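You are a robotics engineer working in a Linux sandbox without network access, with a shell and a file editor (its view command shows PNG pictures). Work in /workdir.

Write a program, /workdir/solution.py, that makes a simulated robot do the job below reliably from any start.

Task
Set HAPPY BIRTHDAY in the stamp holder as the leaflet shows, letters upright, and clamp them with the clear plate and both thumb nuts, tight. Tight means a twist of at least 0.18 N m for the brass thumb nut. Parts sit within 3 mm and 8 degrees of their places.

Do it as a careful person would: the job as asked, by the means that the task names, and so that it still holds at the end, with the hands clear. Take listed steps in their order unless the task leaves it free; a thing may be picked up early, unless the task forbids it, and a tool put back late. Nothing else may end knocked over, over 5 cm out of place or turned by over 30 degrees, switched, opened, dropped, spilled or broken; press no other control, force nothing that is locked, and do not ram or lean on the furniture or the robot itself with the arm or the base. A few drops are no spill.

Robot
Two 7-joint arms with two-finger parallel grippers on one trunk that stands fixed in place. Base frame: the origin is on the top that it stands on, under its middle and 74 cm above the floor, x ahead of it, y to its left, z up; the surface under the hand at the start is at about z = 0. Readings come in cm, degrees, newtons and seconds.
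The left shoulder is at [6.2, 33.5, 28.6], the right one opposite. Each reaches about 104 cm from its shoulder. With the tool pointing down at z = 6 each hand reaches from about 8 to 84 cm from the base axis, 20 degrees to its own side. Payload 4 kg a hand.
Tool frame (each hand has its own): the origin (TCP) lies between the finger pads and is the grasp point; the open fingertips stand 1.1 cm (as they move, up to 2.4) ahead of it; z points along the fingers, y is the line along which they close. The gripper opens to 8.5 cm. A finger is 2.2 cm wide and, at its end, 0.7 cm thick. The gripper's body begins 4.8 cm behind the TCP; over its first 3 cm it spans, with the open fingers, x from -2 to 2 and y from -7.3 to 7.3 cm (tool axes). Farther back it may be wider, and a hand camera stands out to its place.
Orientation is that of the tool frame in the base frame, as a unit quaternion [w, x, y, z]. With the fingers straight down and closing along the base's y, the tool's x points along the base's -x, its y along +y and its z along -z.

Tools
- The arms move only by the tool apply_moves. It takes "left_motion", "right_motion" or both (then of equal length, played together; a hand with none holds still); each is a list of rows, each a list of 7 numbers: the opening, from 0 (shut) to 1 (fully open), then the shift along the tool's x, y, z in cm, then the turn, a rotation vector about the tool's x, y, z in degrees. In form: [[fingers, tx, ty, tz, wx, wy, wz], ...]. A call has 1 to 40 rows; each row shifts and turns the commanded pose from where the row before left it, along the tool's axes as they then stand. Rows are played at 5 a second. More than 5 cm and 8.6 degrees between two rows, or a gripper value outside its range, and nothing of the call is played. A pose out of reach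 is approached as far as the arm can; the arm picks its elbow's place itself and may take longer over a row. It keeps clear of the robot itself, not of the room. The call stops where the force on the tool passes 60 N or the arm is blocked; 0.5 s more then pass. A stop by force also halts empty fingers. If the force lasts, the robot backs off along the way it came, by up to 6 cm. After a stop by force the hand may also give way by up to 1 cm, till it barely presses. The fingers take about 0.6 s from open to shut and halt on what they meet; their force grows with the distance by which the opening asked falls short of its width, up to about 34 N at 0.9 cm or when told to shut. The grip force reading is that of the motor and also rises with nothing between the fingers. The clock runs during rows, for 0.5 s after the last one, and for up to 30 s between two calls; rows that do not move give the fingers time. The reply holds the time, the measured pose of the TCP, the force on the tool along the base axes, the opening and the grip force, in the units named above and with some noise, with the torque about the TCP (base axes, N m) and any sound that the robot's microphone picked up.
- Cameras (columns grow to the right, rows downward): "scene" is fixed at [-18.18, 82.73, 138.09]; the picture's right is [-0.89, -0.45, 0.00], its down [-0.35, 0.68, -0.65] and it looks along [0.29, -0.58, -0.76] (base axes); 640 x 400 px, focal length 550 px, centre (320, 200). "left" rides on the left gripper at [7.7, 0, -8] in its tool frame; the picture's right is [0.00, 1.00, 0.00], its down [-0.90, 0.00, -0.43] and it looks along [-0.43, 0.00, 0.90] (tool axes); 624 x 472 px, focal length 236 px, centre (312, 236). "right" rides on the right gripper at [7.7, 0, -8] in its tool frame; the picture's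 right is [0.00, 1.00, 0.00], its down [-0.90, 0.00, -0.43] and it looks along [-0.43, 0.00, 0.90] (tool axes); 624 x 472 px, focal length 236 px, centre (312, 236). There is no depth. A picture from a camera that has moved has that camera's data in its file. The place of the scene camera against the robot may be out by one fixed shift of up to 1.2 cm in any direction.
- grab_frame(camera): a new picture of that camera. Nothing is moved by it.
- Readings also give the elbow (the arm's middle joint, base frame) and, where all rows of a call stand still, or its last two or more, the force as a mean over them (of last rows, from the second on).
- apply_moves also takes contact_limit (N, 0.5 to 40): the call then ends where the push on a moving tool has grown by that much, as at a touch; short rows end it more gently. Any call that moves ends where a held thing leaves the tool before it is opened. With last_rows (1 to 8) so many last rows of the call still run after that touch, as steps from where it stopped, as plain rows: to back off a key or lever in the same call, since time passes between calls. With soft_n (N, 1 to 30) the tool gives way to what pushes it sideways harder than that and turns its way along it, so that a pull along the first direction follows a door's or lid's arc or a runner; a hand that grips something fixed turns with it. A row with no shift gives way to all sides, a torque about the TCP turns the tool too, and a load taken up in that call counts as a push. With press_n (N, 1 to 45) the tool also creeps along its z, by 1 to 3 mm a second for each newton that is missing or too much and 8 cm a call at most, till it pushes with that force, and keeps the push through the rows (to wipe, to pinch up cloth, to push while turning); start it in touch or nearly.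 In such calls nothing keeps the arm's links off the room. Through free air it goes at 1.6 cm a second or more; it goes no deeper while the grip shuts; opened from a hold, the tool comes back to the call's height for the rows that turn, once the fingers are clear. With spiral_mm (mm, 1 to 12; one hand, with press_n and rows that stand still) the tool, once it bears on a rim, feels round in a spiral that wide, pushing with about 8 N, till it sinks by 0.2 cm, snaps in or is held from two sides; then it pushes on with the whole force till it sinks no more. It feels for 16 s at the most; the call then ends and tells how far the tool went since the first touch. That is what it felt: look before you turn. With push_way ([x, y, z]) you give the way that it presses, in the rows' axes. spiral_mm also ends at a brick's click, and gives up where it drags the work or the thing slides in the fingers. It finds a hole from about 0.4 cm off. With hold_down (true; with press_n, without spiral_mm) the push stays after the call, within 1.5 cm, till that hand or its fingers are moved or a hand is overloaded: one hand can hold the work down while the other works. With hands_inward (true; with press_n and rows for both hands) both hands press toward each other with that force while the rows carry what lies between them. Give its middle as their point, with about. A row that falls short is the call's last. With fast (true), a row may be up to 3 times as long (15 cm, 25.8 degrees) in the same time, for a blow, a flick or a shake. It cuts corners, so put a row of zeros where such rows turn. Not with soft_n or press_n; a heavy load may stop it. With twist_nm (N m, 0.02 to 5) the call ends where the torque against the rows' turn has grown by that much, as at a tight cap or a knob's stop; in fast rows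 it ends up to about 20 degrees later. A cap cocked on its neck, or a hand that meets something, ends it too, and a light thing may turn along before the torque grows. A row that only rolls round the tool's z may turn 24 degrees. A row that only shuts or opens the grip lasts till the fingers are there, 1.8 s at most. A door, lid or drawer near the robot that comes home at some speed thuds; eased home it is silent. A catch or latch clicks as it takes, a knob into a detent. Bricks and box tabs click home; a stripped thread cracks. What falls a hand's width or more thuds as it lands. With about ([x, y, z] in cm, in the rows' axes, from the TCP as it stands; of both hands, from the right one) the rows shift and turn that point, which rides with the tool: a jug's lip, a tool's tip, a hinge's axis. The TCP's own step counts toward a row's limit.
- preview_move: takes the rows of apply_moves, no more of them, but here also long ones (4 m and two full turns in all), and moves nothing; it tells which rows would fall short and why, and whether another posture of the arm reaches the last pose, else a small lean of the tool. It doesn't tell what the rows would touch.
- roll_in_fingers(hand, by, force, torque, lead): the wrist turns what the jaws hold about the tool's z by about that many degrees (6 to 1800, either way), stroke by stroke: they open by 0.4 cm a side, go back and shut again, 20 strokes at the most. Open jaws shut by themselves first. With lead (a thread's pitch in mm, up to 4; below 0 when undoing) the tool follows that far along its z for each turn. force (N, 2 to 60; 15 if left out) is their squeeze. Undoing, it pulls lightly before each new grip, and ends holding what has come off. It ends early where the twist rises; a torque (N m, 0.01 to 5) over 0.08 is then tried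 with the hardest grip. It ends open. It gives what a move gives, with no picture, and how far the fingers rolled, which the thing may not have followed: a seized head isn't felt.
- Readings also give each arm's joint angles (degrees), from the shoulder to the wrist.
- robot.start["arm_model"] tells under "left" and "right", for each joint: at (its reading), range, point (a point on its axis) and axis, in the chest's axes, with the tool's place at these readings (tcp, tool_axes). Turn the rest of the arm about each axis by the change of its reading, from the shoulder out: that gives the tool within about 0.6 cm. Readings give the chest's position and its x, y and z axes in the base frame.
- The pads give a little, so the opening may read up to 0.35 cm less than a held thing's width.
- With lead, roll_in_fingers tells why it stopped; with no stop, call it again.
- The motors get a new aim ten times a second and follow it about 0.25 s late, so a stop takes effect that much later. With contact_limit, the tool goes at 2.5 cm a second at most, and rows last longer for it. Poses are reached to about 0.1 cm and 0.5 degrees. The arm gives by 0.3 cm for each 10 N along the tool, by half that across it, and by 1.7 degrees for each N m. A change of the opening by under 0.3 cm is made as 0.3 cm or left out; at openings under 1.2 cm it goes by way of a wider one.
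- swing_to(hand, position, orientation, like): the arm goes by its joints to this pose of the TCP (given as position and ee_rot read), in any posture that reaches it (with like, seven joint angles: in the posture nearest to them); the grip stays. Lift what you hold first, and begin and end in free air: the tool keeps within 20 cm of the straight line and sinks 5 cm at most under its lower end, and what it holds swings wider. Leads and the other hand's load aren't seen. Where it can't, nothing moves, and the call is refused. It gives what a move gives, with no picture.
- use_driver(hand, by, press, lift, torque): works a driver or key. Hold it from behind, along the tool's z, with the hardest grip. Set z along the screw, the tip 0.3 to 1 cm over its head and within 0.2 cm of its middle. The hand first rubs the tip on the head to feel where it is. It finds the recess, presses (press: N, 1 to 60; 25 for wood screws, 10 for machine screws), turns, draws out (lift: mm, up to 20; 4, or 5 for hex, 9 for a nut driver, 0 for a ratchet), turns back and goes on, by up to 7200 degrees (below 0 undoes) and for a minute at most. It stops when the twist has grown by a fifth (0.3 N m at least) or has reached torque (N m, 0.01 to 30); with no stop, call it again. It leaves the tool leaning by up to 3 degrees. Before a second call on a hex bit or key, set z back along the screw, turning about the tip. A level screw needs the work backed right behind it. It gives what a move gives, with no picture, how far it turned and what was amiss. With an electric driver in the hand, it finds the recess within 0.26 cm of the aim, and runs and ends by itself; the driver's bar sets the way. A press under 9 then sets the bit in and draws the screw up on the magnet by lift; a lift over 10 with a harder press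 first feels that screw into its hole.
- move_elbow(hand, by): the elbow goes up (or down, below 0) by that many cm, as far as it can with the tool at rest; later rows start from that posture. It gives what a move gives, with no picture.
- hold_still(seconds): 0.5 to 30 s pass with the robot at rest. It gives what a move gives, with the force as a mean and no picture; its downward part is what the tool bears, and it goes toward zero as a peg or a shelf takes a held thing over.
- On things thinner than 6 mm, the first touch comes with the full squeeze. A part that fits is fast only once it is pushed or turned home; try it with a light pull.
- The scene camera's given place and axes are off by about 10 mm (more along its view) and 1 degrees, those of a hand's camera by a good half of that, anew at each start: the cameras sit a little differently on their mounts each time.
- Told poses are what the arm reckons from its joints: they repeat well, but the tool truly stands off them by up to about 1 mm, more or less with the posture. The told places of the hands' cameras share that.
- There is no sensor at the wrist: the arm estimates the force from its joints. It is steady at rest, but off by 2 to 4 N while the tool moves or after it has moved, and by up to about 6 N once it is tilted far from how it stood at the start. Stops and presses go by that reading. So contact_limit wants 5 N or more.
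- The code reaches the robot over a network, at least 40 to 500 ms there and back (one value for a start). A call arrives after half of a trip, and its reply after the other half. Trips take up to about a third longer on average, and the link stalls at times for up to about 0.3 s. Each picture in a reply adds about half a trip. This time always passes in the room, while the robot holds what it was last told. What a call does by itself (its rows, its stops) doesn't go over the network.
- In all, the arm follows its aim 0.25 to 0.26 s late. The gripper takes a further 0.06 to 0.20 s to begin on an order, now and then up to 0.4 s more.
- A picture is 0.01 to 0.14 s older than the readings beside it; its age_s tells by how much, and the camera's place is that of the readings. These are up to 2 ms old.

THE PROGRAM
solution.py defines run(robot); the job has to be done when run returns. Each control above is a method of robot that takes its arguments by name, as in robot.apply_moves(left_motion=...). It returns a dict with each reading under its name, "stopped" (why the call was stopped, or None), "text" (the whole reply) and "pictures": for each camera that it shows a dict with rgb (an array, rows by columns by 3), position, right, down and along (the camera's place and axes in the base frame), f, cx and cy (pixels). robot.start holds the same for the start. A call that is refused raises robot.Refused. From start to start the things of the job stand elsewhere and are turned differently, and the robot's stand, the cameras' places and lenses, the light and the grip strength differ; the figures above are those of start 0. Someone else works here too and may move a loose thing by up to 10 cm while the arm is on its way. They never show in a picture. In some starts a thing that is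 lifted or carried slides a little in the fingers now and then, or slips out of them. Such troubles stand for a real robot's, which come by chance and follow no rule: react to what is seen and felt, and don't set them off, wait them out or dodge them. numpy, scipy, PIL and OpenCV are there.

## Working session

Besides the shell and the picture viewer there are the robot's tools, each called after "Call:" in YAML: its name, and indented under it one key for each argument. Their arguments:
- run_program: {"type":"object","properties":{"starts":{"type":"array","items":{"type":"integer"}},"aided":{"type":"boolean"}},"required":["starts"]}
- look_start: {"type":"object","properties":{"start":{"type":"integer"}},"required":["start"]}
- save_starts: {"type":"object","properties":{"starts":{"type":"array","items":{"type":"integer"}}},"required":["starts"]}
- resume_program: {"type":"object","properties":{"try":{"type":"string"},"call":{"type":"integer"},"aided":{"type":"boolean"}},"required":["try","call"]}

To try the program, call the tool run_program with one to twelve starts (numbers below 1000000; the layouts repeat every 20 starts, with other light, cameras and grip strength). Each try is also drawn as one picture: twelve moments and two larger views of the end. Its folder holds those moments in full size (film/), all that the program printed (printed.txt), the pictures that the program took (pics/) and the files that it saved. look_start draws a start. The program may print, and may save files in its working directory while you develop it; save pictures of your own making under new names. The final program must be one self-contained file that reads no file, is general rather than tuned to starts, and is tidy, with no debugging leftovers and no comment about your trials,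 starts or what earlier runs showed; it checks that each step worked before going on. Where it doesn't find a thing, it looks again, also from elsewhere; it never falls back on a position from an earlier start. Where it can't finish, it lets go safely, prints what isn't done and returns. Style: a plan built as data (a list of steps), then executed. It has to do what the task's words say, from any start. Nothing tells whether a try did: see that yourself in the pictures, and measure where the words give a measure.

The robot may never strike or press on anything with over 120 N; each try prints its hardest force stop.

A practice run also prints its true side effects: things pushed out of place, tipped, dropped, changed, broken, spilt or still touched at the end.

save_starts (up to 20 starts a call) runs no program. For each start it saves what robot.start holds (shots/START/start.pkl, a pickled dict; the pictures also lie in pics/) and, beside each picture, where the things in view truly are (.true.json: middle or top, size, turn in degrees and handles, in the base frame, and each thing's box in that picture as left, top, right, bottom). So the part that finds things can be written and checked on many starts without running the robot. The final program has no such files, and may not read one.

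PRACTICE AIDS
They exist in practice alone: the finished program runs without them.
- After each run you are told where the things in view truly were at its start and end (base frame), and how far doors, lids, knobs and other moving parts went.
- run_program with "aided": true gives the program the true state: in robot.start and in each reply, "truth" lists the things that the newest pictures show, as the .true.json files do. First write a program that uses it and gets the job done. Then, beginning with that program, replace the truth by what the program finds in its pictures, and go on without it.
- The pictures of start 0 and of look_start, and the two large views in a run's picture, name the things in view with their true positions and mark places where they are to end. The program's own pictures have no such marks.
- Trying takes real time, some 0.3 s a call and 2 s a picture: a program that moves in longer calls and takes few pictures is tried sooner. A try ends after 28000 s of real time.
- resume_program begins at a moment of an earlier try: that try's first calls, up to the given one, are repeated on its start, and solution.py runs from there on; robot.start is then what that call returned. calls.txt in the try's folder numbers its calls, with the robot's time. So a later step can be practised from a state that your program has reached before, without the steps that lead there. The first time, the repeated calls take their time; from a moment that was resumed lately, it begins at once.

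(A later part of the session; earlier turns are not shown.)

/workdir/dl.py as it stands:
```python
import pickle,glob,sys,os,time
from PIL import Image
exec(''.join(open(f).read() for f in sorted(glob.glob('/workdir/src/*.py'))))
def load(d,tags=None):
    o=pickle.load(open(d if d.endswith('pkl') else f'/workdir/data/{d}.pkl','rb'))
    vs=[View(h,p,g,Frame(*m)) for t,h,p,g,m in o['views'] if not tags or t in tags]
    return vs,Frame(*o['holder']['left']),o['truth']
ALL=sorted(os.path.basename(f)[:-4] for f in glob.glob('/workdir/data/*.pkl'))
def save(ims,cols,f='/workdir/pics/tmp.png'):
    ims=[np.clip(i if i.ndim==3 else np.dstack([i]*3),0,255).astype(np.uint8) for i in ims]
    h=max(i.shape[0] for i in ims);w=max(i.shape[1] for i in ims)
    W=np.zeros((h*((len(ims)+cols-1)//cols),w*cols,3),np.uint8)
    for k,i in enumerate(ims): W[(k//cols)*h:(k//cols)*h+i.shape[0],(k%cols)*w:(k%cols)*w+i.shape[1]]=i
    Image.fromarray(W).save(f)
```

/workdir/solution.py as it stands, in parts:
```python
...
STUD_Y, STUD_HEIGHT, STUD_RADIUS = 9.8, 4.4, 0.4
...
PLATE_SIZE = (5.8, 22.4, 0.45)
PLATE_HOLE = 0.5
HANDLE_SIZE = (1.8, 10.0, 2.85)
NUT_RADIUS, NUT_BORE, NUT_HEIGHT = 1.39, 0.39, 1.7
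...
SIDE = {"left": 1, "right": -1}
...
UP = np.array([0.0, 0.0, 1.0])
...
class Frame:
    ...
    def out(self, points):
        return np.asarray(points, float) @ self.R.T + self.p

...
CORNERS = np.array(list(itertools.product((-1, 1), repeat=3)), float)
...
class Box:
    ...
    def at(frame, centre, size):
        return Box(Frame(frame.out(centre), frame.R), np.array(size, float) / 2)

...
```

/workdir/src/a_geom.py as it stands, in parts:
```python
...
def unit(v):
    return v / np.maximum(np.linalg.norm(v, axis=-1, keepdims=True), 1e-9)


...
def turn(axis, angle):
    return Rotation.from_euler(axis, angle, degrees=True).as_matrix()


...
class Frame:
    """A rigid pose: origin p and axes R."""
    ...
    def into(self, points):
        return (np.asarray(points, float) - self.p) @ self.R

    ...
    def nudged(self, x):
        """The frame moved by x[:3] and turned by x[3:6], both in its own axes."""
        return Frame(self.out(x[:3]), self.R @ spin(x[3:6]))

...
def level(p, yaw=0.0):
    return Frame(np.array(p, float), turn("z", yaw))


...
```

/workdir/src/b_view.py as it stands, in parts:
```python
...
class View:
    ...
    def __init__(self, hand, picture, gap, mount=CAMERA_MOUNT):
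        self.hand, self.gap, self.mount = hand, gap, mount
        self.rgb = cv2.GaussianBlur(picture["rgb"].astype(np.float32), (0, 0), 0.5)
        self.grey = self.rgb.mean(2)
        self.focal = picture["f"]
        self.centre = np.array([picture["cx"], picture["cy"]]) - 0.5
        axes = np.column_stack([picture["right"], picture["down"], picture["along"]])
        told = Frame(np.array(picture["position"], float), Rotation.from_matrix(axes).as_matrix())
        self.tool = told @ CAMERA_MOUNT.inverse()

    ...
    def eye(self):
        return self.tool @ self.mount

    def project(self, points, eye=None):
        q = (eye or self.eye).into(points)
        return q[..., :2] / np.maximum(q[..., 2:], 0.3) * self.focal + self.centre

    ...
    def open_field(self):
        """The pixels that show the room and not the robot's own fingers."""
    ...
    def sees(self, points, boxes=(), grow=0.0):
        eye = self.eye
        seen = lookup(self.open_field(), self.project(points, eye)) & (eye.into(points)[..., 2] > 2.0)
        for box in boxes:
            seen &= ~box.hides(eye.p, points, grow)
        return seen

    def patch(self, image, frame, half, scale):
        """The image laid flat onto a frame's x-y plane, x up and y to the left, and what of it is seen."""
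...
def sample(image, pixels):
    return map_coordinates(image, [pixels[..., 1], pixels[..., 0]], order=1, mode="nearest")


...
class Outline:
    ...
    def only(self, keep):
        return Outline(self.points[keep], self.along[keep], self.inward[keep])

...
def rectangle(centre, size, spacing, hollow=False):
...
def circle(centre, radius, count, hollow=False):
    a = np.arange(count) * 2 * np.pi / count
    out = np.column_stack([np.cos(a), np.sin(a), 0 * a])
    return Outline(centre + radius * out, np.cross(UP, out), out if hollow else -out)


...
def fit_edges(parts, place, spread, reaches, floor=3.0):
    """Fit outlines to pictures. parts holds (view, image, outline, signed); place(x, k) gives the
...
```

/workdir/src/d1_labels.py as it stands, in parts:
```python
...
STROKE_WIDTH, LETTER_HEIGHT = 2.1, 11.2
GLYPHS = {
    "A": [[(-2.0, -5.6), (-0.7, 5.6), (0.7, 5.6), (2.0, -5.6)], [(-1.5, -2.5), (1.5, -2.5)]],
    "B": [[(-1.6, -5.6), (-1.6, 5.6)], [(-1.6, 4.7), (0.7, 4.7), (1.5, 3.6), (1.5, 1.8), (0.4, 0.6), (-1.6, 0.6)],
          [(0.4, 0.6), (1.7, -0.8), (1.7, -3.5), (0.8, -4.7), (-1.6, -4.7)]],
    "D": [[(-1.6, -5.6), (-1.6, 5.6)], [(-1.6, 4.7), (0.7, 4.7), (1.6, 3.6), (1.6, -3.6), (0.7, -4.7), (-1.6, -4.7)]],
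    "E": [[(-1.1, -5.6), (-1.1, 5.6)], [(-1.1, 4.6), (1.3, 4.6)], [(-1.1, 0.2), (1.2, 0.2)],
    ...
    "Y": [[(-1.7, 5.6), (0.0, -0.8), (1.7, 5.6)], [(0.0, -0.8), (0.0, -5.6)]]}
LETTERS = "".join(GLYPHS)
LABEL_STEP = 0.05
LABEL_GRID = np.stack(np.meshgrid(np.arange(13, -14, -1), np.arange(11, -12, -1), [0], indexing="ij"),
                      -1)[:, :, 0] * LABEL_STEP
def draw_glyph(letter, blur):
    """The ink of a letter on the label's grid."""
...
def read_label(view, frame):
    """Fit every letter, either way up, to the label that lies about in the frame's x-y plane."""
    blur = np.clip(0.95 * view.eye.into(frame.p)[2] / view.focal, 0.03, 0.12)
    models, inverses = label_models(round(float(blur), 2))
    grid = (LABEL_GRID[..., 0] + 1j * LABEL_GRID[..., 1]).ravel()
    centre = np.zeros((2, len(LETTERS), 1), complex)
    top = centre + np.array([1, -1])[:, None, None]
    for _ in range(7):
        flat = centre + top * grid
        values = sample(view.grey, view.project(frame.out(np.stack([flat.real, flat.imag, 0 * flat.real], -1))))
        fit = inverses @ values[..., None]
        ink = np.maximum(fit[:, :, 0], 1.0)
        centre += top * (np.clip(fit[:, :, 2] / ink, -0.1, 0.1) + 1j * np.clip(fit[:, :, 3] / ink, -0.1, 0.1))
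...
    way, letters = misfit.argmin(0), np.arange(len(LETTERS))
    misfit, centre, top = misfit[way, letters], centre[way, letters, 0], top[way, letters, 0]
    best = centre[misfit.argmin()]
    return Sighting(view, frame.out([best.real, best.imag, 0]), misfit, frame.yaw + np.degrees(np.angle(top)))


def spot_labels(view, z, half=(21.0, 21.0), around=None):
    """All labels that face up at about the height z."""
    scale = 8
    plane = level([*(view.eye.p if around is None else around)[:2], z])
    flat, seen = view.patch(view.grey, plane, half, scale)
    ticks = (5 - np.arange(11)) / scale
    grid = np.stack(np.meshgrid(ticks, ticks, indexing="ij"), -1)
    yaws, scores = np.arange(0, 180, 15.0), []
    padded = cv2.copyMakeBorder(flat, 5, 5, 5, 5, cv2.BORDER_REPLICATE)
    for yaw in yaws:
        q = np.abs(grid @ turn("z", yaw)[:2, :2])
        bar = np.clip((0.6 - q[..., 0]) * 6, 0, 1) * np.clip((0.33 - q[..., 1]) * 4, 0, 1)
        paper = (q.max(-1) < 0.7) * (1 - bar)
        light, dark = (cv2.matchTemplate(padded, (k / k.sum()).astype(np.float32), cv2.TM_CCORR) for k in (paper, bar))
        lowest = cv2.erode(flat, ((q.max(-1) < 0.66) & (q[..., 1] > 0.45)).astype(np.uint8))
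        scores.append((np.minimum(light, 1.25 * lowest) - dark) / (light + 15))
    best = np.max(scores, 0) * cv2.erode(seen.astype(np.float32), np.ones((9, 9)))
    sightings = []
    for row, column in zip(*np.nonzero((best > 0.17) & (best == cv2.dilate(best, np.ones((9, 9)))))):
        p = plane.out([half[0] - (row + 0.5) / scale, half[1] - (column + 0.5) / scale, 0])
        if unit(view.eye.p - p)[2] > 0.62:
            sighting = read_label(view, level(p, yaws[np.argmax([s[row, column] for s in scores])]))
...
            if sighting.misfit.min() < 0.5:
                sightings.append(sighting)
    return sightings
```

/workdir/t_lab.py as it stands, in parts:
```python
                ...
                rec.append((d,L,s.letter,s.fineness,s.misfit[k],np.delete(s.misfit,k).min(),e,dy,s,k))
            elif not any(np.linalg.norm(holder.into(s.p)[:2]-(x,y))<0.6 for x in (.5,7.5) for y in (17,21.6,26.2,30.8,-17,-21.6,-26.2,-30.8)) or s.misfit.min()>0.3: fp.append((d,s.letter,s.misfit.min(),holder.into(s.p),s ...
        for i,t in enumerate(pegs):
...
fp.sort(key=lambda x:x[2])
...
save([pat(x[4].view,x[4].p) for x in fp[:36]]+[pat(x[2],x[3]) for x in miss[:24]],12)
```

```bash
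cd /workdir && python3 - <<'E'
s=open('src/d1_labels.py').read()
s=s.replace('''    fit[:, :, 2:5] = 0
    misfit = (values - (models @ fit)[..., 0]).std(-1) / np.maximum(values.std(-1), 1.0)
    misfit[(fit[:, :, 0, 0] < 0.4 * fit[:, :, 1, 0]) | (np.abs(centre[..., 0]) > 0.5)] = 1.0
''','''    fit[:, :, 2:7] = np.clip(fit[:, :, 2:7], -0.2 * ink[:, :, None], 0.2 * ink[:, :, None]) * [[0], [0], [0], [1], [1]]
    misfit = (values - (models @ fit)[..., 0]).std(-1) / (0.3 * ink[..., 0])
    misfit[(ink[..., 0] < 0.45 * fit[:, :, 1, 0]) | (np.abs(centre[..., 0]) > 0.5)] = 1.0
''')
s=s.replace("top *= np.exp(1j * np.clip(fit[:, :, 4] / ink, -0.15, 0.15))","top = top * np.exp(1j * np.clip(fit[:, :, 4] / ink, -0.15, 0.15))")
s=s.replace("            if sighting.misfit.min() < 0.5:","            sighting.pre = best[row, column]\n            if sighting.misfit.min() < 0.5:")
open('src/d1_labels.py','w').write(s)
s=open('t_lab.py').read()
s=s.replace("            else: fp.append(","            elif not any(np.linalg.norm(holder.into(s.p)[:2]-(x,y))<0.6 for x in (.5,7.5) for y in (17,21.6,26.2,30.8,-17,-21.6,-26.2,-30.8)) or s.misfit.min()>0.3: fp.append(")
s=s.replace("print([(x[1],round(x[2],2),x[3][:2].round().tolist()) for x in fp[:36]])","print(' '.join('%s%.2f(%d,%d)'%(x[1],x[2],*x[3][:2]) for x in fp[:36]));print('pre',np.percentile([x[8].pre for x in rec],[0,1,5,50]).round(2),np.percentile([x[4].pre for x in fp],[50,90,99]).round(2))")
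open('t_lab.py','w').write(s)
E
python3 t_lab.py
```

```text
009_start1 0.68s/view; 009_start13 0.65s/view; 009_start17 0.65s/view; 009_start6 0.72s/view; 010_start0 0.74s/view; 010_start11 0.74s/view; 010_start15 0.73s/view; 010_start5 0.72s/view; 010_start6 0.75s/view; 010_start9 0.81s/view; 474 fp 2134 miss 6
0 9 62 wrong ['HI', 'DI', 'HI', 'AI', 'PI', 'AI', 'DI', 'YI', 'DI', 'RI', 'BI', 'KI', 'HI', 'HI', 'HI', 'YT', 'RI', 'HI', 'AI', 'TI', 'DT', 'HI', 'RI', 'RI', 'PI', 'AI', 'DI', 'AI', 'HI', 'DI', 'RI', 'KI'] misfit [0.2  0.46] ratio [0.48 0.57 0.98] err [0.08 0.2 ] yaw [  0.7   2.9 176.2]
9 11 89 wrong ['BI', 'HI', 'DI', 'RT', 'RT', 'AI', 'RI', 'BI', 'HT', 'AI', 'HT', 'BI', 'RT', 'PI', 'KI', 'PI', 'HT', 'AI', 'BI', 'RT', 'AI', 'RT', 'RH', 'RI', 'HI', 'AI', 'BD', 'PI', 'BI', 'BI', 'AI', 'AT', 'YI', 'RI', 'KI', 'HI', 'HI'] misfit [0.26 0.62] ratio [0.4  0.57 1.21] err [0.08 0.22] yaw [  0.8 178.9 179.7]
11 13 120 wrong ['HI', 'RT', 'BD', 'AT', 'AT', 'AI', 'NH', 'BD', 'AI', 'BI', 'AI', 'DI', 'AI', 'AT', 'HI', 'AT', 'AT', 'AT', 'BI', 'AI', 'KI', 'KI'] misfit [0.2 0.6] ratio [0.52 0.75 1.65] err [0.08 0.2 ] yaw [  0.5   4.  179.4]
13 15 104 wrong ['RH', 'BD', 'RT', 'KI', 'AI', 'RT', 'BD', 'BD', 'BD', 'BD'] misfit [0.18 0.44] ratio [0.81 1.17 1.93] err [0.07 0.19] yaw [0.5 1.9 5.1]
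15 40 99 wrong ['AT', 'AT', 'AI', 'NH', 'AT'] misfit [0.22 0.41] ratio [0.83 1.26 1.94] err [0.07 0.18] yaw [0.5 1.4 2.9]
A 0.27 B 0.2 D 0.22 E 0.14 H 0.23 I 0.11 K 0.27 N 0.32 P 0.17 R 0.18 T 0.11 Y 0.22 
I0.14(-2,-5) I0.14(2,1) I0.15(14,-12) T0.16(0,7) T0.16(1,8) T0.17(0,8) T0.17(0,7) I0.17(1,1) I0.18(1,0) T0.18(0,8) I0.18(18,-13) T0.18(0,7) I0.18(1,1) I0.18(19,-23) T0.18(1,8) T0.18(0,8) T0.19(1,8) T0.19(14,2) I0.19(17,-14) T0.19(0,7) T0.19(1,8) I0.20(1,1) T0.20(9,-13) T0.20(0,8) I0.20(17,-8) T0.20(0,8) T0.20(1,8) I0.20(19,-12) I0.20(1,1) T0.20(0,8) I0.21(0,8) T0.21(0,-7) I0.21(-2,-5) I0.21(29,4) I0.21(0,7) I0.21(0,9)
pre [0.19 0.22 0.26 0.41] [0.3  0.53 0.66]<string>:603: RuntimeWarning: overflow encountered in multiply
```

```bash
cd /workdir && python3 - <<'E'
s=open('src/d1_labels.py').read()
i=s.index('    fit[:, :, 2:7] = np.clip'); j=s.index('    way, letters =')
s=s[:i]+'''    limits = np.array([9, 9, 0, 0, 0, 0.15, 0.15, 2.0])[:, None] * ink[..., None]
    raw = fit
    fit = np.clip(fit, -limits, limits)
    misfit = (values - (models @ fit)[..., 0]).std(-1) / np.maximum(values.std(-1), 1.0)
    misfit[(ink[..., 0] < 0.45 * fit[:, :, 1, 0]) | (np.abs(centre[..., 0]) > 0.5)] = 1.0
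    global RAW; RAW = raw[np.unravel_index(misfit.argmin(), misfit.shape)][:, 0]
'''+s[j:]
s=s.replace("            sighting.pre = best[row, column]\n","            sighting.pre = best[row, column]; sighting.raw = RAW\n")
open('src/d1_labels.py','w').write(s)
s=open('t_lab.py').read()
s+='''
def feats(s):
    v=s.view;k=s.misfit.argmin();f=level(s.p,s.yaws[k]);t=np.linspace(-.45,.45,7);out=[]
    g=lambda x,y:sample(v.rgb[...,2],v.project(f.out(np.stack(np.broadcast_arrays(x,y,0*t),-1)))).mean()
    paper=(g(t,.52)+g(t,-.52))/2
    e=np.array([g(.92,t),g(-.92,t),g(t,.92),g(t,-.92)])/paper
    ends=min(g(.66,t/4),g(-.66,t/4))/paper
    return [s.misfit.min(),s.raw[0]/s.raw[1],s.raw[7]/s.raw[0],np.abs(s.raw[5:7]).max()/s.raw[1],np.sort(e)[0],np.sort(e)[1],np.sort(e)[3],ends,paper/np.median(v.rgb[...,2][v.open_field()])]
A=np.array([feats(x[8]) for x in rec]);B=np.array([feats(x[4]) for x in fp])
for k,n in enumerate('misfit ink blur shade e0 e1 e3 ends bright'.split()): print(n,np.percentile(A[:,k],[0,1,5,50,95,99,100]).round(2),np.percentile(B[:,k],[1,10,50,90,99]).round(2))
'''
open('t_lab.py','w').write(s)
E
python3 t_lab.py
```

```text
009_start1 0.68s/view; 009_start13 0.68s/view; 009_start17 0.67s/view; 009_start6 0.71s/view; 010_start0 0.70s/view; 010_start11 0.62s/view; 010_start15 0.64s/view; 010_start5 0.69s/view; 010_start6 0.66s/view; 010_start9 0.72s/view; 479 fp 1080 miss 2
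0 9 62 wrong ['HR', 'DH', 'HN', 'DH', 'HR'] misfit [0.18 0.34] ratio [0.95 1.06 1.56] err [0.08 0.2 ] yaw [  0.7   2.9 176.2]
9 11 89 wrong ['BH', 'RD', 'RH', 'BD', 'BD', 'BR', 'RB', 'RD', 'RH', 'RD', 'BD', 'AB', 'RH'] misfit [0.21 0.4 ] ratio [0.8  0.96 1.68] err [0.08 0.21] yaw [  0.8 178.9 179.7]
11 13 123 wrong ['RH', 'BD', 'BD', 'BD', 'HD', 'AR', 'BD'] misfit [0.16 0.39] ratio [0.8  1.08 2.23] err [0.08 0.2 ] yaw [  0.5   3.9 179.4]
13 15 104 wrong ['RH', 'BD', 'RH', 'BD'] misfit [0.14 0.28] ratio [0.96 1.33 2.23] err [0.07 0.19] yaw [0.5 1.9 5.1]
15 40 101 wrong [] misfit [0.16 0.31] ratio [1.22 1.36 2.32] err [0.06 0.18] yaw [  0.5   1.6 178.4]
A 0.18 B 0.13 D 0.18 E 0.11 H 0.17 I 0.1 K 0.18 N 0.21 P 0.13 R 0.14 T 0.1 Y 0.17 
H0.25(-1,-3) I0.25(14,-12) H0.26(-2,-3) H0.27(1,3) H0.27(-1,2) H0.27(1,3) R0.28(-1,2) A0.28(1,1) R0.28(-2,-5) H0.28(1,3) I0.28(17,-14) N0.29(2,3) T0.29(1,8) R0.29(1,3) A0.29(-1,-5) H0.29(-1,2) I0.30(17,-8) H0.30(-1,4) H0.30(1,3) T0.30(0,7) K0.30(7,-21) H0.30(-1,4) E0.31(0,7) R0.31(13,0) A0.31(1,1) T0.31(0,7) K0.31(7,-21) K0.31(2,1) R0.31(-2,-5) I0.31(19,-23) T0.31(0,8) D0.32(0,9) H0.32(1,1) H0.32(2,-2) D0.32(0,8) D0.32(0,9)
pre [0.19 0.22 0.26 0.41] [0.31 0.57 0.67]
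misfit [0.07 0.07 0.09 0.16 0.34 0.42 0.49] [0.29 0.37 0.45 0.49 0.5 ]
ink [0.46 0.51 0.56 0.7  0.81 0.84 0.9 ] [0.45 0.52 0.85 1.38 2.03]
blur [-3.06 -2.72 -2.5  -1.59 -0.25  0.18  0.62] [-0.07  1.04  1.74  2.34  2.67]
shade [0.   0.   0.   0.02 0.05 0.08 0.11] [0.02 0.06 0.2  0.5  0.75]
e0 [0.07 0.09 0.14 0.3  0.42 0.47 0.51] [0.32 0.53 0.79 0.94 1.09]
e1 [0.16 0.21 0.25 0.38 0.49 0.69 0.93] [0.51 0.78 0.9  1.18 1.39]
e3 [0.27 0.31 0.37 0.47 0.81 0.92 1.  ] [0.87 1.01 1.19 2.49 3.88]
ends [0.72 0.77 0.8  0.92 1.   1.03 1.05] [0.22 0.39 0.64 0.9  1.12]
bright [0.9  1.   1.18 1.67 2.14 2.25 2.55] [0.29 0.47 1.09 1.59 2.94]<string>:606: RuntimeWarning: overflow encountered in multiply
```

```bash
cd /workdir && sed -i 's/self.grey = self.rgb.mean(2)/self.grey = picture["rgb"].mean(2).astype(np.float32)/' src/b_view.py && sed -i 's/np.clip(0.95 \* view.eye.into/np.clip(0.62 * view.eye.into/; s/0.03, 0.12)/0.02, 0.1)/' src/d1_labels.py && cat > t_fitglyph.py <<'E'
import dl
from dl import *
D={L:[] for L in LETTERS}
rack={(0.5,26.2):'E',(7.5,-21.6):'K',(0.5,-30.8):'N'}
for d in ALL:
    vs,holder,truth=load(d,('survey','cal'))
    pegs=[(t['name'].split()[1].upper(),np.array(t['centre'])+[0,0,2],t['yaw']+90) for t in truth if t['name'].endswith(' peg') and t['tilt']<3]
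    pegs=[p for p in pegs if p[0] not in 'EKN']+[(L,holder.out([x,y,2.5]),0) for (x,y),L in rack.items()]
    for v in vs:
        for L,p,yaw in pegs:
            if unit(v.eye.p-p)[2]>0.75 and v.sees(level(p).out(CORNERS*[.9,.9,0])).all() and v.eye.into(p)[2]<20:
                s=read_label(v,level(p,yaw)); k=LETTERS.index(L)
                if s.letter==L and s.misfit[k]<0.3:
                    f=level(s.p,s.yaws[k]); b=round(float(np.clip(0.62*v.eye.into(p)[2]/v.focal,0.02,0.1)),2)
                    o=rectangle(np.zeros(3),(1.5,1.5),0.2)
                    x,sh=fit_edges([(v,v.rgb[...,2],o,True)],lambda x,_:(f.nudged(np.r_[x[0],x[1],0,0,0,x[2]]),v.eye),(.1,.1,3),(2,1.5))
                    D[L].append((b,sample(v.grey,v.project(f.out(LABEL_GRID))).ravel(),x,sh))
X,Y=LABEL_GRID[...,0],LABEL_GRID[...,1]
def cost(L):
    c=0
    for b in set(d[0] for d in D[L]):
        ink=draw_glyph(L,b); M=np.array([ink,np.ones_like(X),X,Y,ink-draw_glyph(L,b*1.4)]).reshape(5,-1).T
        V=np.array([d[1] for d in D[L] if d[0]==b]).T; r=V-M@np.linalg.lstsq(M,V,rcond=None)[0]; c+=(r.var(0)/V.var(0)).sum()
    return c/len(D[L])
for w in (1.9,2.0,2.1,2.2,2.3):
    dl.STROKE_WIDTH=w; print(w,np.round([cost(L)**.5 for L in LETTERS],3))
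dl.STROKE_WIDTH=2.1
for h in (11.0,11.2,11.4):
    dl.LETTER_HEIGHT=h; print(h,np.round([cost(L)**.5 for L in LETTERS],3))
dl.LETTER_HEIGHT=11.2
for L in LETTERS:
    c0=best=cost(L)
    for step in (0.2,0.1,0.1):
        for pt in sorted(set(p for s in GLYPHS[L] for p in s)):
            for dv in ((1,0),(-1,0),(0,1),(0,-1)):
                if abs(pt[1])==5.6 and dv[1]: continue
                while True:
                    old=GLYPHS[L]; new=(round(pt[0]+dv[0]*step,1),round(pt[1]+dv[1]*step,1))
                    GLYPHS[L]=[[new if p==pt else p for p in s] for s in old]; c=cost(L)
                    if c<best*0.997: best=c; pt=new
                    else: GLYPHS[L]=old; break
    off=np.median([d[2] for d in D[L] if d[3]>0.8],0)
    print(L,len(D[L]),'%.3f %.3f'%(c0**.5,best**.5),off.round(3),GLYPHS[L])
E
python3 t_fitglyph.py
```

```text
1.9 [0.193 0.18  0.169 0.187 0.181 0.122 0.232 0.167 0.139 0.175 0.136 0.193]
2.0 [0.194 0.172 0.149 0.173 0.17  0.116 0.211 0.188 0.134 0.161 0.118 0.192]
2.1 [0.194 0.172 0.148 0.171 0.17  0.116 0.211 0.189 0.134 0.161 0.119 0.191]
2.2 [0.228 0.202 0.161 0.185 0.195 0.145 0.22  0.244 0.168 0.182 0.14  0.216]
2.3 [0.229 0.205 0.162 0.189 0.195 0.145 0.22  0.245 0.17  0.184 0.146 0.216]
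11.0 [0.2   0.181 0.158 0.18  0.178 0.127 0.215 0.19  0.142 0.169 0.128 0.197]
11.2 [0.194 0.172 0.148 0.171 0.17  0.116 0.211 0.189 0.134 0.161 0.119 0.191]
11.4 [0.199 0.177 0.153 0.175 0.174 0.119 0.218 0.198 0.139 0.167 0.127 0.194]
A 40 0.194 0.157 [-0.001  0.004  0.017] [[(-1.9, -5.6), (-0.9, 5.6), (0.8, 5.6), (2.0, -5.6)], [(-1.5, -3.0), (1.7, -2.8)]]
B 18 0.172 0.148 [-0.01  0.    0.3 ] [[(-1.6, -5.6), (-1.7, 5.6)], [(-1.8, 5.9), (0.9, 4.7), (1.5, 3.8), (1.5, 1.9), (0.7, 0.6), (-1.6, 0.4)], [(0.7, 0.6), (1.7, -0.9), (1.7, -3.5), (0.9, -4.7), (-1.6, -4.8)]]
D 10 0.148 0.131 [-0.007  0.007  0.37 ] [[(-1.6, -5.6), (-1.7, 5.6)], [(-1.6, 4.9), (0.9, 4.7), (1.7, 3.5), (1.6, -3.6), (0.9, -4.7), (-1.7, -4.9)]]
E 9 0.171 0.171 [0.003 0.022 0.012] [[(-1.1, -5.6), (-1.1, 5.6)], [(-1.1, 4.6), (1.3, 4.6)], [(-1.1, 0.0), (1.2, 0.2)], [(-1.1, -4.6), (1.4, -4.6)]]
H 33 0.170 0.154 [-0.017  0.009  0.039] [[(-1.7, -5.6), (-1.7, 5.6)], [(1.7, -5.6), (1.7, 5.6)], [(-1.7, 0.5), (1.7, 0.4)]]
I 9 0.116 0.116 [-0.006 -0.002 -0.018] [[(0.0, -5.6), (0.0, 5.6)]]
K 8 0.211 0.153 [-0.015  0.025 -0.14 ] [[(-1.8, -5.6), (-1.8, 5.6)], [(1.6, 5.6), (0.2, 0.3), (1.8, -5.6)]]
N 5 0.189 0.140 [ 0.004 -0.005 -0.378] [[(-1.7, -5.6), (-1.7, 5.6)], [(1.7, -5.6), (1.8, 5.6)], [(-1.7, 5.6), (1.8, -5.6)]]
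P 28 0.134 0.130 [-0.004  0.008  0.257] [[(-1.6, -5.6), (-1.6, 5.6)], [(-1.6, 4.9), (0.8, 4.7), (1.6, 3.4), (1.6, 1.0), (1.0, -0.1), (-1.6, -0.2)]]
R 29 0.161 0.152 [-0.006  0.016  0.561] [[(-1.6, -5.6), (-1.6, 5.6)], [(-1.7, 4.7), (1.0, 4.7), (1.6, 3.8), (1.6, 1.6), (0.7, 0.5), (-1.6, 0.6)], [(0.7, 0.5), (1.5, -0.9), (1.6, -5.6)]]
T 23 0.119 0.118 [-0.002 -0.002 -0.055] [[(0.0, -5.6), (0.0, 5.6)], [(-1.5, 4.6), (1.5, 4.6)]]
Y 20 0.191 0.165 [ 0.01  -0.002  0.077] [[(-1.8, 5.6), (0.0, -1.6), (1.8, 5.6)], [(0.0, -1.6), (0.0, -5.6)]]
```

```bash
cd /workdir && python3 - <<'E'
s=open('src/d1_labels.py').read()
i=s.index('GLYPHS = {'); j=s.index('LETTERS = ')
s=s[:i]+'''STEM, RIGHT_STEM = [(-1.7, -5.6), (-1.7, 5.6)], [(1.7, -5.6), (1.7, 5.6)]
GLYPHS = {
    "A": [[(-1.95, -5.6), (-0.85, 5.6), (0.85, 5.6), (1.95, -5.6)], [(-1.6, -2.9), (1.6, -2.9)]],
    "B": [STEM, [(-1.7, 4.9), (0.9, 4.7), (1.5, 3.8), (1.5, 1.9), (0.7, 0.6), (-1.7, 0.5)],
          [(0.7, 0.6), (1.7, -0.9), (1.7, -3.5), (0.9, -4.7), (-1.7, -4.8)]],
    "D": [STEM, [(-1.7, 4.9), (0.9, 4.7), (1.6, 3.5), (1.6, -3.6), (0.9, -4.7), (-1.7, -4.9)]],
    "E": [[(1.2, 4.6), (-1.2, 4.6), (-1.2, -4.6), (1.3, -4.6)], [(-1.2, -5.6), (-1.2, 5.6)], [(-1.2, 0.1), (1.1, 0.1)]],
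    "H": [STEM, RIGHT_STEM, [(-1.7, 0.4), (1.7, 0.4)]],
    "I": [[(0.0, -5.6), (0.0, 5.6)]],
    "K": [STEM, [(1.7, 5.6), (0.3, 0.3), (1.9, -5.6)]],
    "N": [STEM, RIGHT_STEM, [(-1.7, 5.6), (1.7, -5.6)]],
    "P": [STEM, [(-1.7, 4.9), (0.7, 4.7), (1.5, 3.4), (1.5, 1.0), (0.9, -0.1), (-1.7, -0.2)]],
    "R": [STEM, [(-1.7, 4.7), (0.9, 4.7), (1.5, 3.8), (1.5, 1.6), (0.6, 0.5), (-1.7, 0.6)],
          [(0.6, 0.5), (1.5, -0.9), (1.5, -5.6)]],
    "T": [[(0.0, -5.6), (0.0, 5.6)], [(-1.5, 4.6), (1.5, 4.6)]],
    "Y": [[(-1.8, 5.6), (0.0, -1.6), (1.8, 5.6)], [(0.0, -1.6), (0.0, -5.6)]]}
'''+s[j:]
s=s.replace("    raw = fit\n","").replace("    global RAW; RAW = raw[np.unravel_index(misfit.argmin(), misfit.shape)][:, 0]\n","")
i=s.index('def spot_labels')
s=s[:i]+'''def stands_out(view, frame):
    """Whether a square of a label's size is paler there than what lies around it."""
    along = np.linspace(-0.4, 0.4, 5)
    sides = [[(s * far, t, 0)[::1] if axis else (t, s * far, 0) for t in along]
             for far, axis in ((0.52, 0), (0.97, 0), (0.97, 1)) for s in (1, -1)]
    blue = sample(view.rgb[..., 2], view.project(frame.out(sides))).mean(1)
    return blue[2:].min() < 0.62 * blue[:2].min() and blue[2:].mean() < 0.85 * blue[:2].min()


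def spot_labels(view, z, half=(21.0, 21.0), around=None):
    """All labels that face up at about the height z."""
    scale = 8
    plane = level([*(view.eye.p if around is None else around)[:2], z])
    flat, seen = view.patch(view.rgb.mean(2), plane, half, scale)
    ticks = (5 - np.arange(11)) / scale
    grid = np.stack(np.meshgrid(ticks, ticks, indexing="ij"), -1)
    yaws, scores = np.arange(0, 180, 15.0), []
    for yaw in yaws:
        along, across = np.abs(grid @ turn("z", yaw)[:2, :2]).transpose(2, 0, 1)
        bar = np.clip((0.6 - along) * 6, 0, 1) * np.clip((0.33 - across) * 4, 0, 1)
        paper = (np.maximum(along, across) < 0.7) * (1 - bar)
        light, dark = (cv2.filter2D(flat, -1, (k / k.sum()).astype(np.float32)) for k in (paper, bar))
        margins = cv2.erode(flat, ((np.maximum(along, across) < 0.66) & (across > 0.45)).astype(np.uint8))
        scores.append((np.minimum(light, 1.25 * margins) - dark) / (light + 15))
    best = np.max(scores, 0) * cv2.erode(seen.astype(np.float32), np.ones((9, 9)))
    sightings = []
    for row, column in zip(*np.nonzero((best > 0.17) & (best == cv2.dilate(best, np.ones((9, 9)))))):
        frame = level(plane.out([half[0] - (row + 0.5) / scale, half[1] - (column + 0.5) / scale, 0]),
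                      yaws[np.argmax([score[row, column] for score in scores])])
        if unit(view.eye.p - frame.p)[2] > 0.62 and stands_out(view, frame):
            sighting = read_label(view, frame)
            if sighting.misfit.min() < 0.45:
                sightings.append(sighting)
    return sightings
'''
s=s.replace("[::1] if axis"," if axis")
open('src/d1_labels.py','w').write(s)
s=open('t_lab.py').read()
s=s[:s.index('def feats')].replace(";print('pre',np.percentile([x[8].pre for x in rec],[0,1,5,50]).round(2),np.percentile([x[4].pre for x in fp],[50,90,99]).round(2))","")
open('t_lab.py','w').write(s)
E
python3 t_lab.py
```

```text
009_start1 0.09s/view; 009_start13 0.07s/view; 009_start17 0.08s/view; 009_start6 0.10s/view; 010_start0 0.09s/view; 010_start11 0.07s/view; 010_start15 0.10s/view; 010_start5 0.10s/view; 010_start6 0.11s/view; 010_start9 0.12s/view; 481 fp 15 miss 0
0 9 61 wrong ['HB', 'HN'] misfit [0.19 0.24] ratio [1.02 1.19 1.72] err [0.08 0.2 ] yaw [0.4 1.2 1.5]
9 11 91 wrong ['RH'] misfit [0.18 0.29] ratio [1.08 1.4  1.97] err [0.08 0.21] yaw [  0.5   2.4 176.7]
11 13 125 wrong [] misfit [0.15 0.2 ] ratio [1.46 1.72 2.52] err [0.07 0.2 ] yaw [0.4 0.9 1.4]
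13 15 103 wrong [] misfit [0.14 0.18] ratio [1.42 1.64 2.52] err [0.07 0.18] yaw [0.3 0.9 1.7]
15 40 101 wrong [] misfit [0.13 0.17] ratio [1.64 1.86 2.87] err [0.06 0.18] yaw [0.3 0.8 1. ]
A 0.16 B 0.13 D 0.14 E 0.13 H 0.15 I 0.11 K 0.18 N 0.17 P 0.13 R 0.14 T 0.11 Y 0.14 
R0.33(0,9) R0.33(0,9) D0.39(0,7) D0.39(0,8) E0.40(0,7) D0.41(0,9) R0.41(0,8) D0.42(0,8) D0.42(0,8) B0.43(0,9) R0.44(0,7) R0.44(0,9) D0.44(0,7) D0.45(0,8) E0.45(9,14)<string>:612: RuntimeWarning: overflow encountered in multiply
```

```bash
cd /workdir && sed -i 's/sighting.misfit.min() < 0.45/sighting.misfit.min() < 0.32/' src/d1_labels.py && cat > t_side.py <<'E'
from dl import *
P={}
for d in ALL:
    vs,holder,truth=load(d,('survey','cal'))
    for t in truth:
        if not t['name'].endswith(' peg') or t['tilt']>3: continue
        L=t['name'].split()[1].upper(); top=np.array(t['centre'])+[0,0,2.0]
        for v in vs:
            if not v.sees(level(top).out(CORNERS*[.9,.9,0])).all() or np.linalg.norm(v.eye.p-top)>26: continue
            s=read_label(v,level(top,t['yaw']+90))
            if s.misfit.min()>0.3: continue
            for k in range(4):
                f=level(s.p,t['yaw']+90+90*k); n=-f.R[:,0]
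                face=Frame(f.out([-.75,0,-2]),np.column_stack([UP,np.cross(n,UP),n]))
                if unit(v.eye.p-face.p)@n>0.4:
                    im,seen=v.patch(v.rgb,face,(2.4,1.1),40)
                    if seen.all(): P.setdefault((L if L in 'HIAT' else 'x',k if L in 'HI' or k==0 else 2),[]).append(im/np.median(im[40:150,20:-20,0])*150)
keys=sorted(P); print([(k,len(P[k])) for k in keys])
save([np.median(P[k],0) for k in keys]+P[('I',0)][:7]+P[('H',0)][:7],14)
E
python3 t_side.py
```

```text
[(('A', 0), 4), (('A', 2), 16), (('H', 0), 2), (('H', 1), 1), (('H', 2), 4), (('H', 3), 7), (('I', 0), 3), (('I', 2), 3), (('I', 3), 4), (('T', 0), 9), (('T', 2), 20), (('x', 0), 14), (('x', 2), 75)]
```

View /workdir/pics/tmp.png

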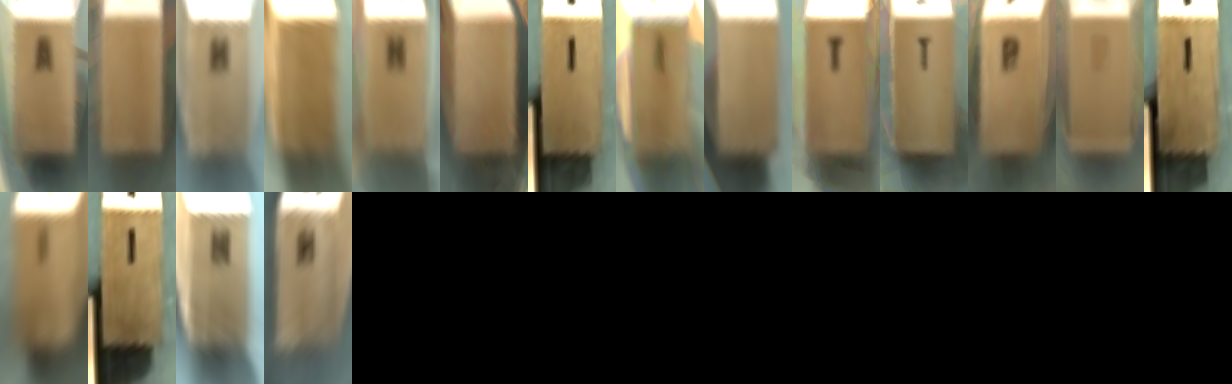

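```bash
cd /workdir
cat > t_ly.py <<'E'
from dl import *
ims=[]
for d in ['010_start0','009_start1','009_start6','010_start6','010_start11']:
    vs,holder,truth=load(d)
    for t in truth:
        if t['name'].endswith(' peg') and t['tilt']>3:
            p=np.array(t['centre']); print(d,t)
            c=sorted([v for v in vs if v.sees(p[None])[0]],key=lambda v:np.linalg.norm(v.eye.p-p))[:4]
            for v in c:
                u=v.project(p); im=cv2.getRectSubPix(v.rgb,(90,90),tuple(map(float,u))); ims.append(cv2.resize(im,None,fx=2,fy=2,interpolation=cv2.INTER_CUBIC))
            ims+=[np.zeros((5,5))]*(4-len(c))
save(ims,8)
E
python3 t_ly.py
```

```text
010_start0 {'name': 'letter i peg', 'centre': [51.0, 11.1, 1.3], 'size': [1.5, 1.5, 4.0], 'yaw': -1.0, 'tilt': 65, 'foot_top_z': [-0.2, 2.8]}
009_start1 {'name': 'letter a peg', 'centre': [45.8, -23.5, 2.5], 'size': [1.5, 1.5, 4.0], 'yaw': 2.0, 'tilt': 54, 'foot_top_z': [0.7, 4.3]}
009_start1 {'name': 'letter p peg', 'centre': [26.9, -52.7, 0.8], 'size': [1.5, 1.5, 4.0], 'yaw': 137.0, 'tilt': 90, 'foot_top_z': [0.0, 1.5]}
009_start6 {'name': 'letter y peg', 'centre': [31.5, 34.4, 2.3], 'size': [1.5, 1.5, 4.0], 'yaw': -169.0, 'tilt': 90, 'foot_top_z': [1.5, 3.0]}
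010_start6 {'name': 'letter y peg', 'centre': [31.5, 34.4, 2.3], 'size': [1.5, 1.5, 4.0], 'yaw': -169.0, 'tilt': 90, 'foot_top_z': [1.5, 3.0]}
010_start11 {'name': 'letter p peg', 'centre': [26.4, 11.6, 2.3], 'size': [1.5, 1.5, 4.0], 'yaw': -171.0, 'tilt': 90, 'foot_top_z': [1.5, 3.0]}
```

View /workdir/pics/tmp.png

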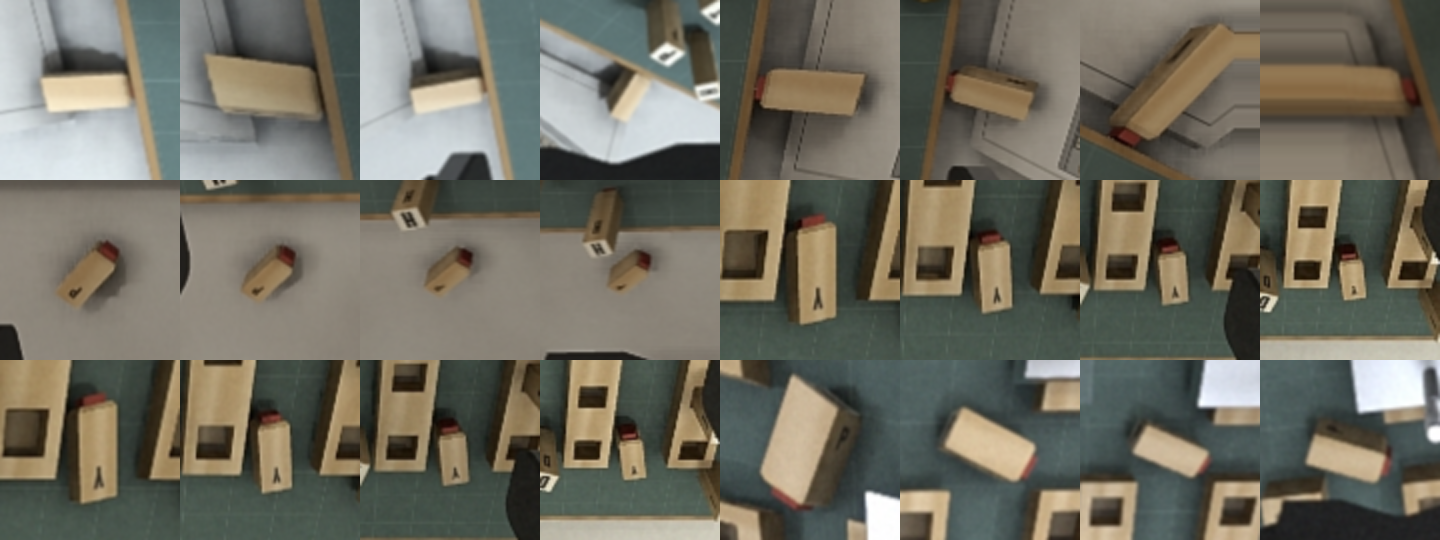

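```bash
cd /workdir && cat > src/d2_parts.py <<'E'


# ---------------------------------------------------------------- the nuts and the plate

def ratio(view, a, b):
    """How much stronger one colour channel is than another, whatever the brightness."""
    return np.log((view.rgb[..., a] + 10) / (view.rgb[..., b] + 10))


def peaks(score, least, size):
    return zip(*np.nonzero((score > least) & (score == cv2.dilate(score, np.ones((size, size))))))


def fit_nut(view, frame, freedom, reaches=(3, 2, 1.5)):
    """Fit a nut's top, letting it shift by about so much along each of the frame's axes."""
    parts = []
    for outline in (circle(np.zeros(3), NUT_RADIUS, 36), circle(np.zeros(3), NUT_BORE, 14, hollow=True)):
        parts.append((view, view.rgb, outline.only(view.sees(frame.out(outline.points))), False))
    x, share = fit_edges(parts, lambda x, _: (frame.nudged(np.r_[x, 0, 0, 0]), view.eye), freedom, reaches, 5.0)
    return frame.nudged(np.r_[x, 0, 0, 0]), share


def spot_nuts(view, z, half=(21.0, 21.0)):
    """The middles of the nuts' tops that lie at about the height z."""
    scale = 6
    plane = level([*view.eye.p[:2], z])
    yellow, seen = view.patch(ratio(view, 1, 2), plane, half, scale)
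    red, _ = view.patch(np.log(view.rgb[..., 0] + 10), plane, half, scale)
    radius = np.hypot(*np.mgrid[-14:15, -14:15]) / scale
    bore, ring, around = (((radius >= a) & (radius < b)).astype(np.float32) for a, b in ((0, 0.25), (0.6, 1.1), (2.0, 2.35)))

    def mean(image, zone):
        return cv2.filter2D(image, -1, zone / zone.sum())

    score = np.minimum(mean(yellow, ring) - mean(yellow, around), mean(red, ring) - mean(red, bore))
    score *= cv2.erode(seen.astype(np.float32), (radius < 1.1).astype(np.uint8))
    places = []
    for row, column in peaks(score, 0.25, 13):
        frame = level(plane.out([half[0] - (row + 0.5) / scale, half[1] - (column + 0.5) / scale, 0]))
        if unit(view.eye.p - frame.p)[2] > 0.62:
            frame, share = fit_nut(view, frame, (0.3, 0.3, 0.001))
            if share > 0.72:
                places.append(frame.p)
    return places


def plate_outline():
    """The edges of the clear plate's top and of its holes; the origin is the middle of that top."""
    outline = rectangle(np.zeros(3), PLATE_SIZE, 0.4)
    for s in (1, -1):
        outline += circle(np.array([0, s * STUD_Y, 0.0]), PLATE_HOLE, 24, hollow=True)
    return outline


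def handle_box(plate):
    return Box.at(plate, (0, 0, HANDLE_SIZE[2] / 2), HANDLE_SIZE)


def spot_plate(view, z, half=(18.0, 18.0)):
    """Find the plate, whose top lies at about the height z, by its brown handle. Gives it and the match."""
    scale, reach = 4, 6.5
    plane = level([*view.eye.p[:2], z + HANDLE_SIZE[2] - 0.3])
    flat, seen = view.patch(ratio(view, 0, 1), plane, half, scale)
    flat = np.clip(flat - np.median(flat[seen]), 0, 0.6) * seen
    ticks = reach - np.arange(int(2 * reach * scale) + 1) / scale
    grid = np.stack(np.meshgrid(ticks, ticks, indexing="ij"), -1)
    best = (-1.0, None)
    for yaw in np.arange(-90, 90, 4.0):
        beyond = (np.abs(grid @ turn("z", yaw)[:2, :2]) - np.array(HANDLE_SIZE[:2]) / 2).max(-1)
        inside, around = beyond < 0, (beyond > 0) & (beyond < 1.0)
        score = cv2.filter2D(flat, -1, (inside / inside.sum() - around / around.sum()).astype(np.float32),
                             borderType=cv2.BORDER_CONSTANT)
        _, top, _, (column, row) = cv2.minMaxLoc(score)
        if top > best[0]:
            best = (top, level([*plane.out([half[0] - (row + 0.5) / scale, half[1] - (column + 0.5) / scale, 0])[:2], z], yaw))
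    return best[1], best[0]


def fit_plate(views, plate, freedom, reaches, others=()):
    """Fit the plate's edges and holes, letting it shift and turn by about so much in its own axes."""
    outline, parts = plate_outline(), []
    for view in views:
        seen = view.sees(plate.out(outline.points), [handle_box(plate), *others], 0.25)
        parts.append((view, view.rgb[..., 2], outline.only(seen), True))
    x, share = fit_edges(parts, lambda x, k: (plate.nudged(x), views[k].eye), freedom, reaches, 1.5)
    return plate.nudged(x), share
E
cat > t_parts.py <<'E'
from dl import *
E=[];fp=[];miss=[];ims=[]
for d in ALL:
    vs,holder,truth=load(d,('survey','cal'))
    nuts=[np.array(t['centre'])*[1,1,0]+[0,0,3.2] for t in truth if 'nut' in t['name']]
    pl=[np.array(t['centre']) for t in truth if 'plate' in t['name']][0]
    t0=time.time(); out=[]
    for v in vs:
        S=spot_nuts(v,3.2)
        for p in S:
            e=min(np.linalg.norm(p-n) for n in nuts)
            (E.append(e) if e<0.5 else fp.append((v,p,holder.into(p))))
        for n in nuts:
            if unit(v.eye.p-n)[2]>0.7 and v.sees(level(n).out(CORNERS*[1.2,1.2,0])).all() and not any(np.linalg.norm(p-n)<0.5 for p in S): miss.append((v,n))
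        f,sc=spot_plate(v,2.75); e0=f.p[:2]-pl[:2]
        if sc>0.2:
            g,sh=fit_plate([v],f,(.5,.5,.001,.001,.001,3),(7,4,3,2,1.5))
            out.append('%.2f(%.1f %.1f %.0f)>(%.2f %.2f %.1f|%.2f)'%(sc,*e0,f.yaw,*(g.p[:2]-pl[:2]),g.yaw,sh))
    print(d,'%.2f'%((time.time()-t0)/len(vs)),' '.join(out[:7]))
print(len(E),np.percentile(E,[50,95]).round(2),'fp',[x[2][:2].round().tolist() for x in fp],'miss',len(miss))
save([v.patch(v.rgb,level(p),(2.5,2.5),20)[0] for v,p,*_ in fp[:12]+miss[:24]]+[np.zeros((9,9))],12)
E
python3 t_parts.py 2>&1 | cut -c1-330
```

```text
009_start1 0.12 0.22(-0.2 -0.1 2)>(-0.06 0.00 0.2|0.97) 0.31(-0.0 0.3 -2)>(-0.08 -0.01 0.2|0.97) 0.26(0.0 0.1 2)>(-0.05 -0.02 0.2|1.00) 0.22(-0.0 3.3 2)>(-0.00 3.44 0.2|0.65) 0.23(-0.3 0.1 -2)>(-0.02 -0.01 0.2|0.98) 0.22(-1.8 -0.7 -2)>(-1.18 0.00 -1.8|0.22) 0.27(0.2 -0.1 2)>(0.04 -0.06 0.2|1.00)
009_start13 0.10 0.23(0.1 0.1 -2)>(0.03 0.03 -0.1|0.99) 0.23(-0.0 0.1 -2)>(0.03 0.01 -0.2|0.91) 0.29(0.1 0.6 -2)>(0.02 0.04 0.1|0.98) 0.25(-0.4 -0.7 6)>(-0.17 -0.71 1.5|0.32) 0.22(-0.6 -0.7 -10)>(-0.62 -1.08 -9.6|0.15) 0.27(-0.0 0.2 2)>(0.02 0.02 -0.0|0.99) 0.20(-0.1 2.9 2)>(0.01 2.98 -0.1|0.69)
009_start17 0.10 0.21(-0.9 0.3 -14)>(-0.78 0.29 -14.1|0.26) 0.23(-0.2 0.0 -2)>(0.06 0.01 0.1|0.92) 0.27(0.1 1.1 -2)>(0.02 1.28 0.1|0.71) 0.22(-0.4 -0.8 6)>(-0.14 -0.79 1.9|0.34) 0.26(-0.0 0.2 2)>(0.05 0.02 0.2|1.00)
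009_start6 0.10 0.22(-1.7 0.3 -2)>(-1.35 0.04 -2.7|0.40) 0.22(-0.4 0.2 -2)>(-0.02 0.04 -0.0|0.90) 0.28(0.1 1.0 -2)>(0.00 1.18 -0.1|0.65) 0.23(-0.4 -0.2 6)>(-0.38 -0.03 6.4|0.25) 0.25(0.2 0.2 -2)>(0.02 0.02 -0.0|0.98) 0.21(-0.1 2.7 2)>(-0.01 2.94 -0.2|0.71)
010_start0 0.10 0.33(-0.1 0.1 -2)>(-0.08 -0.01 0.0|0.98) 0.22(-0.2 0.0 -2)>(-0.09 -0.01 -0.3|0.88) 0.21(-0.8 0.1 -10)>(-1.30 0.06 -7.2|0.32) 0.26(-0.0 0.2 2)>(-0.07 -0.00 -0.1|0.99) 0.24(-0.1 2.9 2)>(-0.06 2.93 -0.1|0.74) 0.22(-1.3 0.1 2)>(-0.85 0.10 5.2|0.27) 0.23(-0.2 0.4 2)>(-0.01 0.11 0.2|0.86)
010_start11 0.10 0.33(-0.1 -0.0 -2)>(-0.00 0.06 0.4|0.99) 0.23(-1.4 0.2 -2)>(-1.11 0.08 -6.1|0.42) 0.25(0.1 0.1 2)>(0.04 -0.01 0.3|0.97) 0.23(0.0 2.8 2)>(0.07 3.00 0.3|0.73)
010_start15 0.11 0.30(-0.1 0.1 2)>(-0.05 0.02 -0.0|0.94) 0.24(-0.3 0.2 2)>(-0.08 -0.06 -0.3|0.94) 0.27(-0.3 -0.2 2)>(-0.06 -0.07 -0.4|0.99) 0.25(-0.3 0.9 -6)>(-0.12 0.54 -0.8|0.62) 0.23(-0.3 0.5 6)>(0.01 0.75 8.2|0.12) 0.29(0.0 -0.1 -2)>(-0.00 -0.03 -0.2|0.97) 0.21(-0.1 -2.5 -2)>(-0.00 -2.23 -0.2|0.66)
010_start5 0.12 0.25(-0.4 -0.8 6)>(-0.17 -0.65 1.4|0.34) 0.32(0.0 0.6 2)>(-0.01 0.59 0.1|0.78) 0.23(-0.2 0.1 -2)>(-0.05 0.08 0.1|0.98) 0.21(-1.3 0.3 -6)>(-1.04 0.11 -5.7|0.28) 0.22(-0.5 -0.5 -6)>(-0.48 -0.04 -5.4|0.12) 0.27(0.1 0.0 2)>(0.03 0.03 0.2|0.99) 0.23(0.0 2.5 2)>(0.03 1.85 0.1|0.72)
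010_start6 0.13 0.22(-0.4 -0.9 6)>(-0.32 -0.91 6.0|0.24) 0.30(-0.1 0.8 -2)>(0.01 0.58 -0.1|0.80) 0.22(-0.3 0.0 2)>(-0.00 0.03 0.1|0.88) 0.23(-1.4 0.1 -2)>(-1.11 0.08 -3.4|0.35) 0.20(-0.4 -0.2 -6)>(-0.25 0.04 -7.7|0.30) 0.25(0.1 0.0 2)>(0.00 0.02 0.0|0.97) 0.20(0.2 3.0 -2)>(0.02 3.52 -0.0|0.72)
010_start9 0.12 0.23(-0.8 -1.4 14)>(-0.90 -1.48 15.1|0.10) 0.34(-0.1 0.2 -2)>(-0.05 0.04 0.3|0.98) 0.24(-0.3 0.1 -2)>(-0.08 0.11 0.1|0.84) 0.21(-0.3 0.1 -2)>(-0.09 0.06 0.2|0.97) 0.22(-0.6 -0.7 -6)>(-0.62 -0.92 -5.7|0.19) 0.29(-0.1 0.0 2)>(-0.01 0.00 0.2|0.99) 0.22(-0.3 0.1 -2)>(-0.08 0.02 0.5|0.94)
88 [0.07 0.18] fp [] miss 1
```

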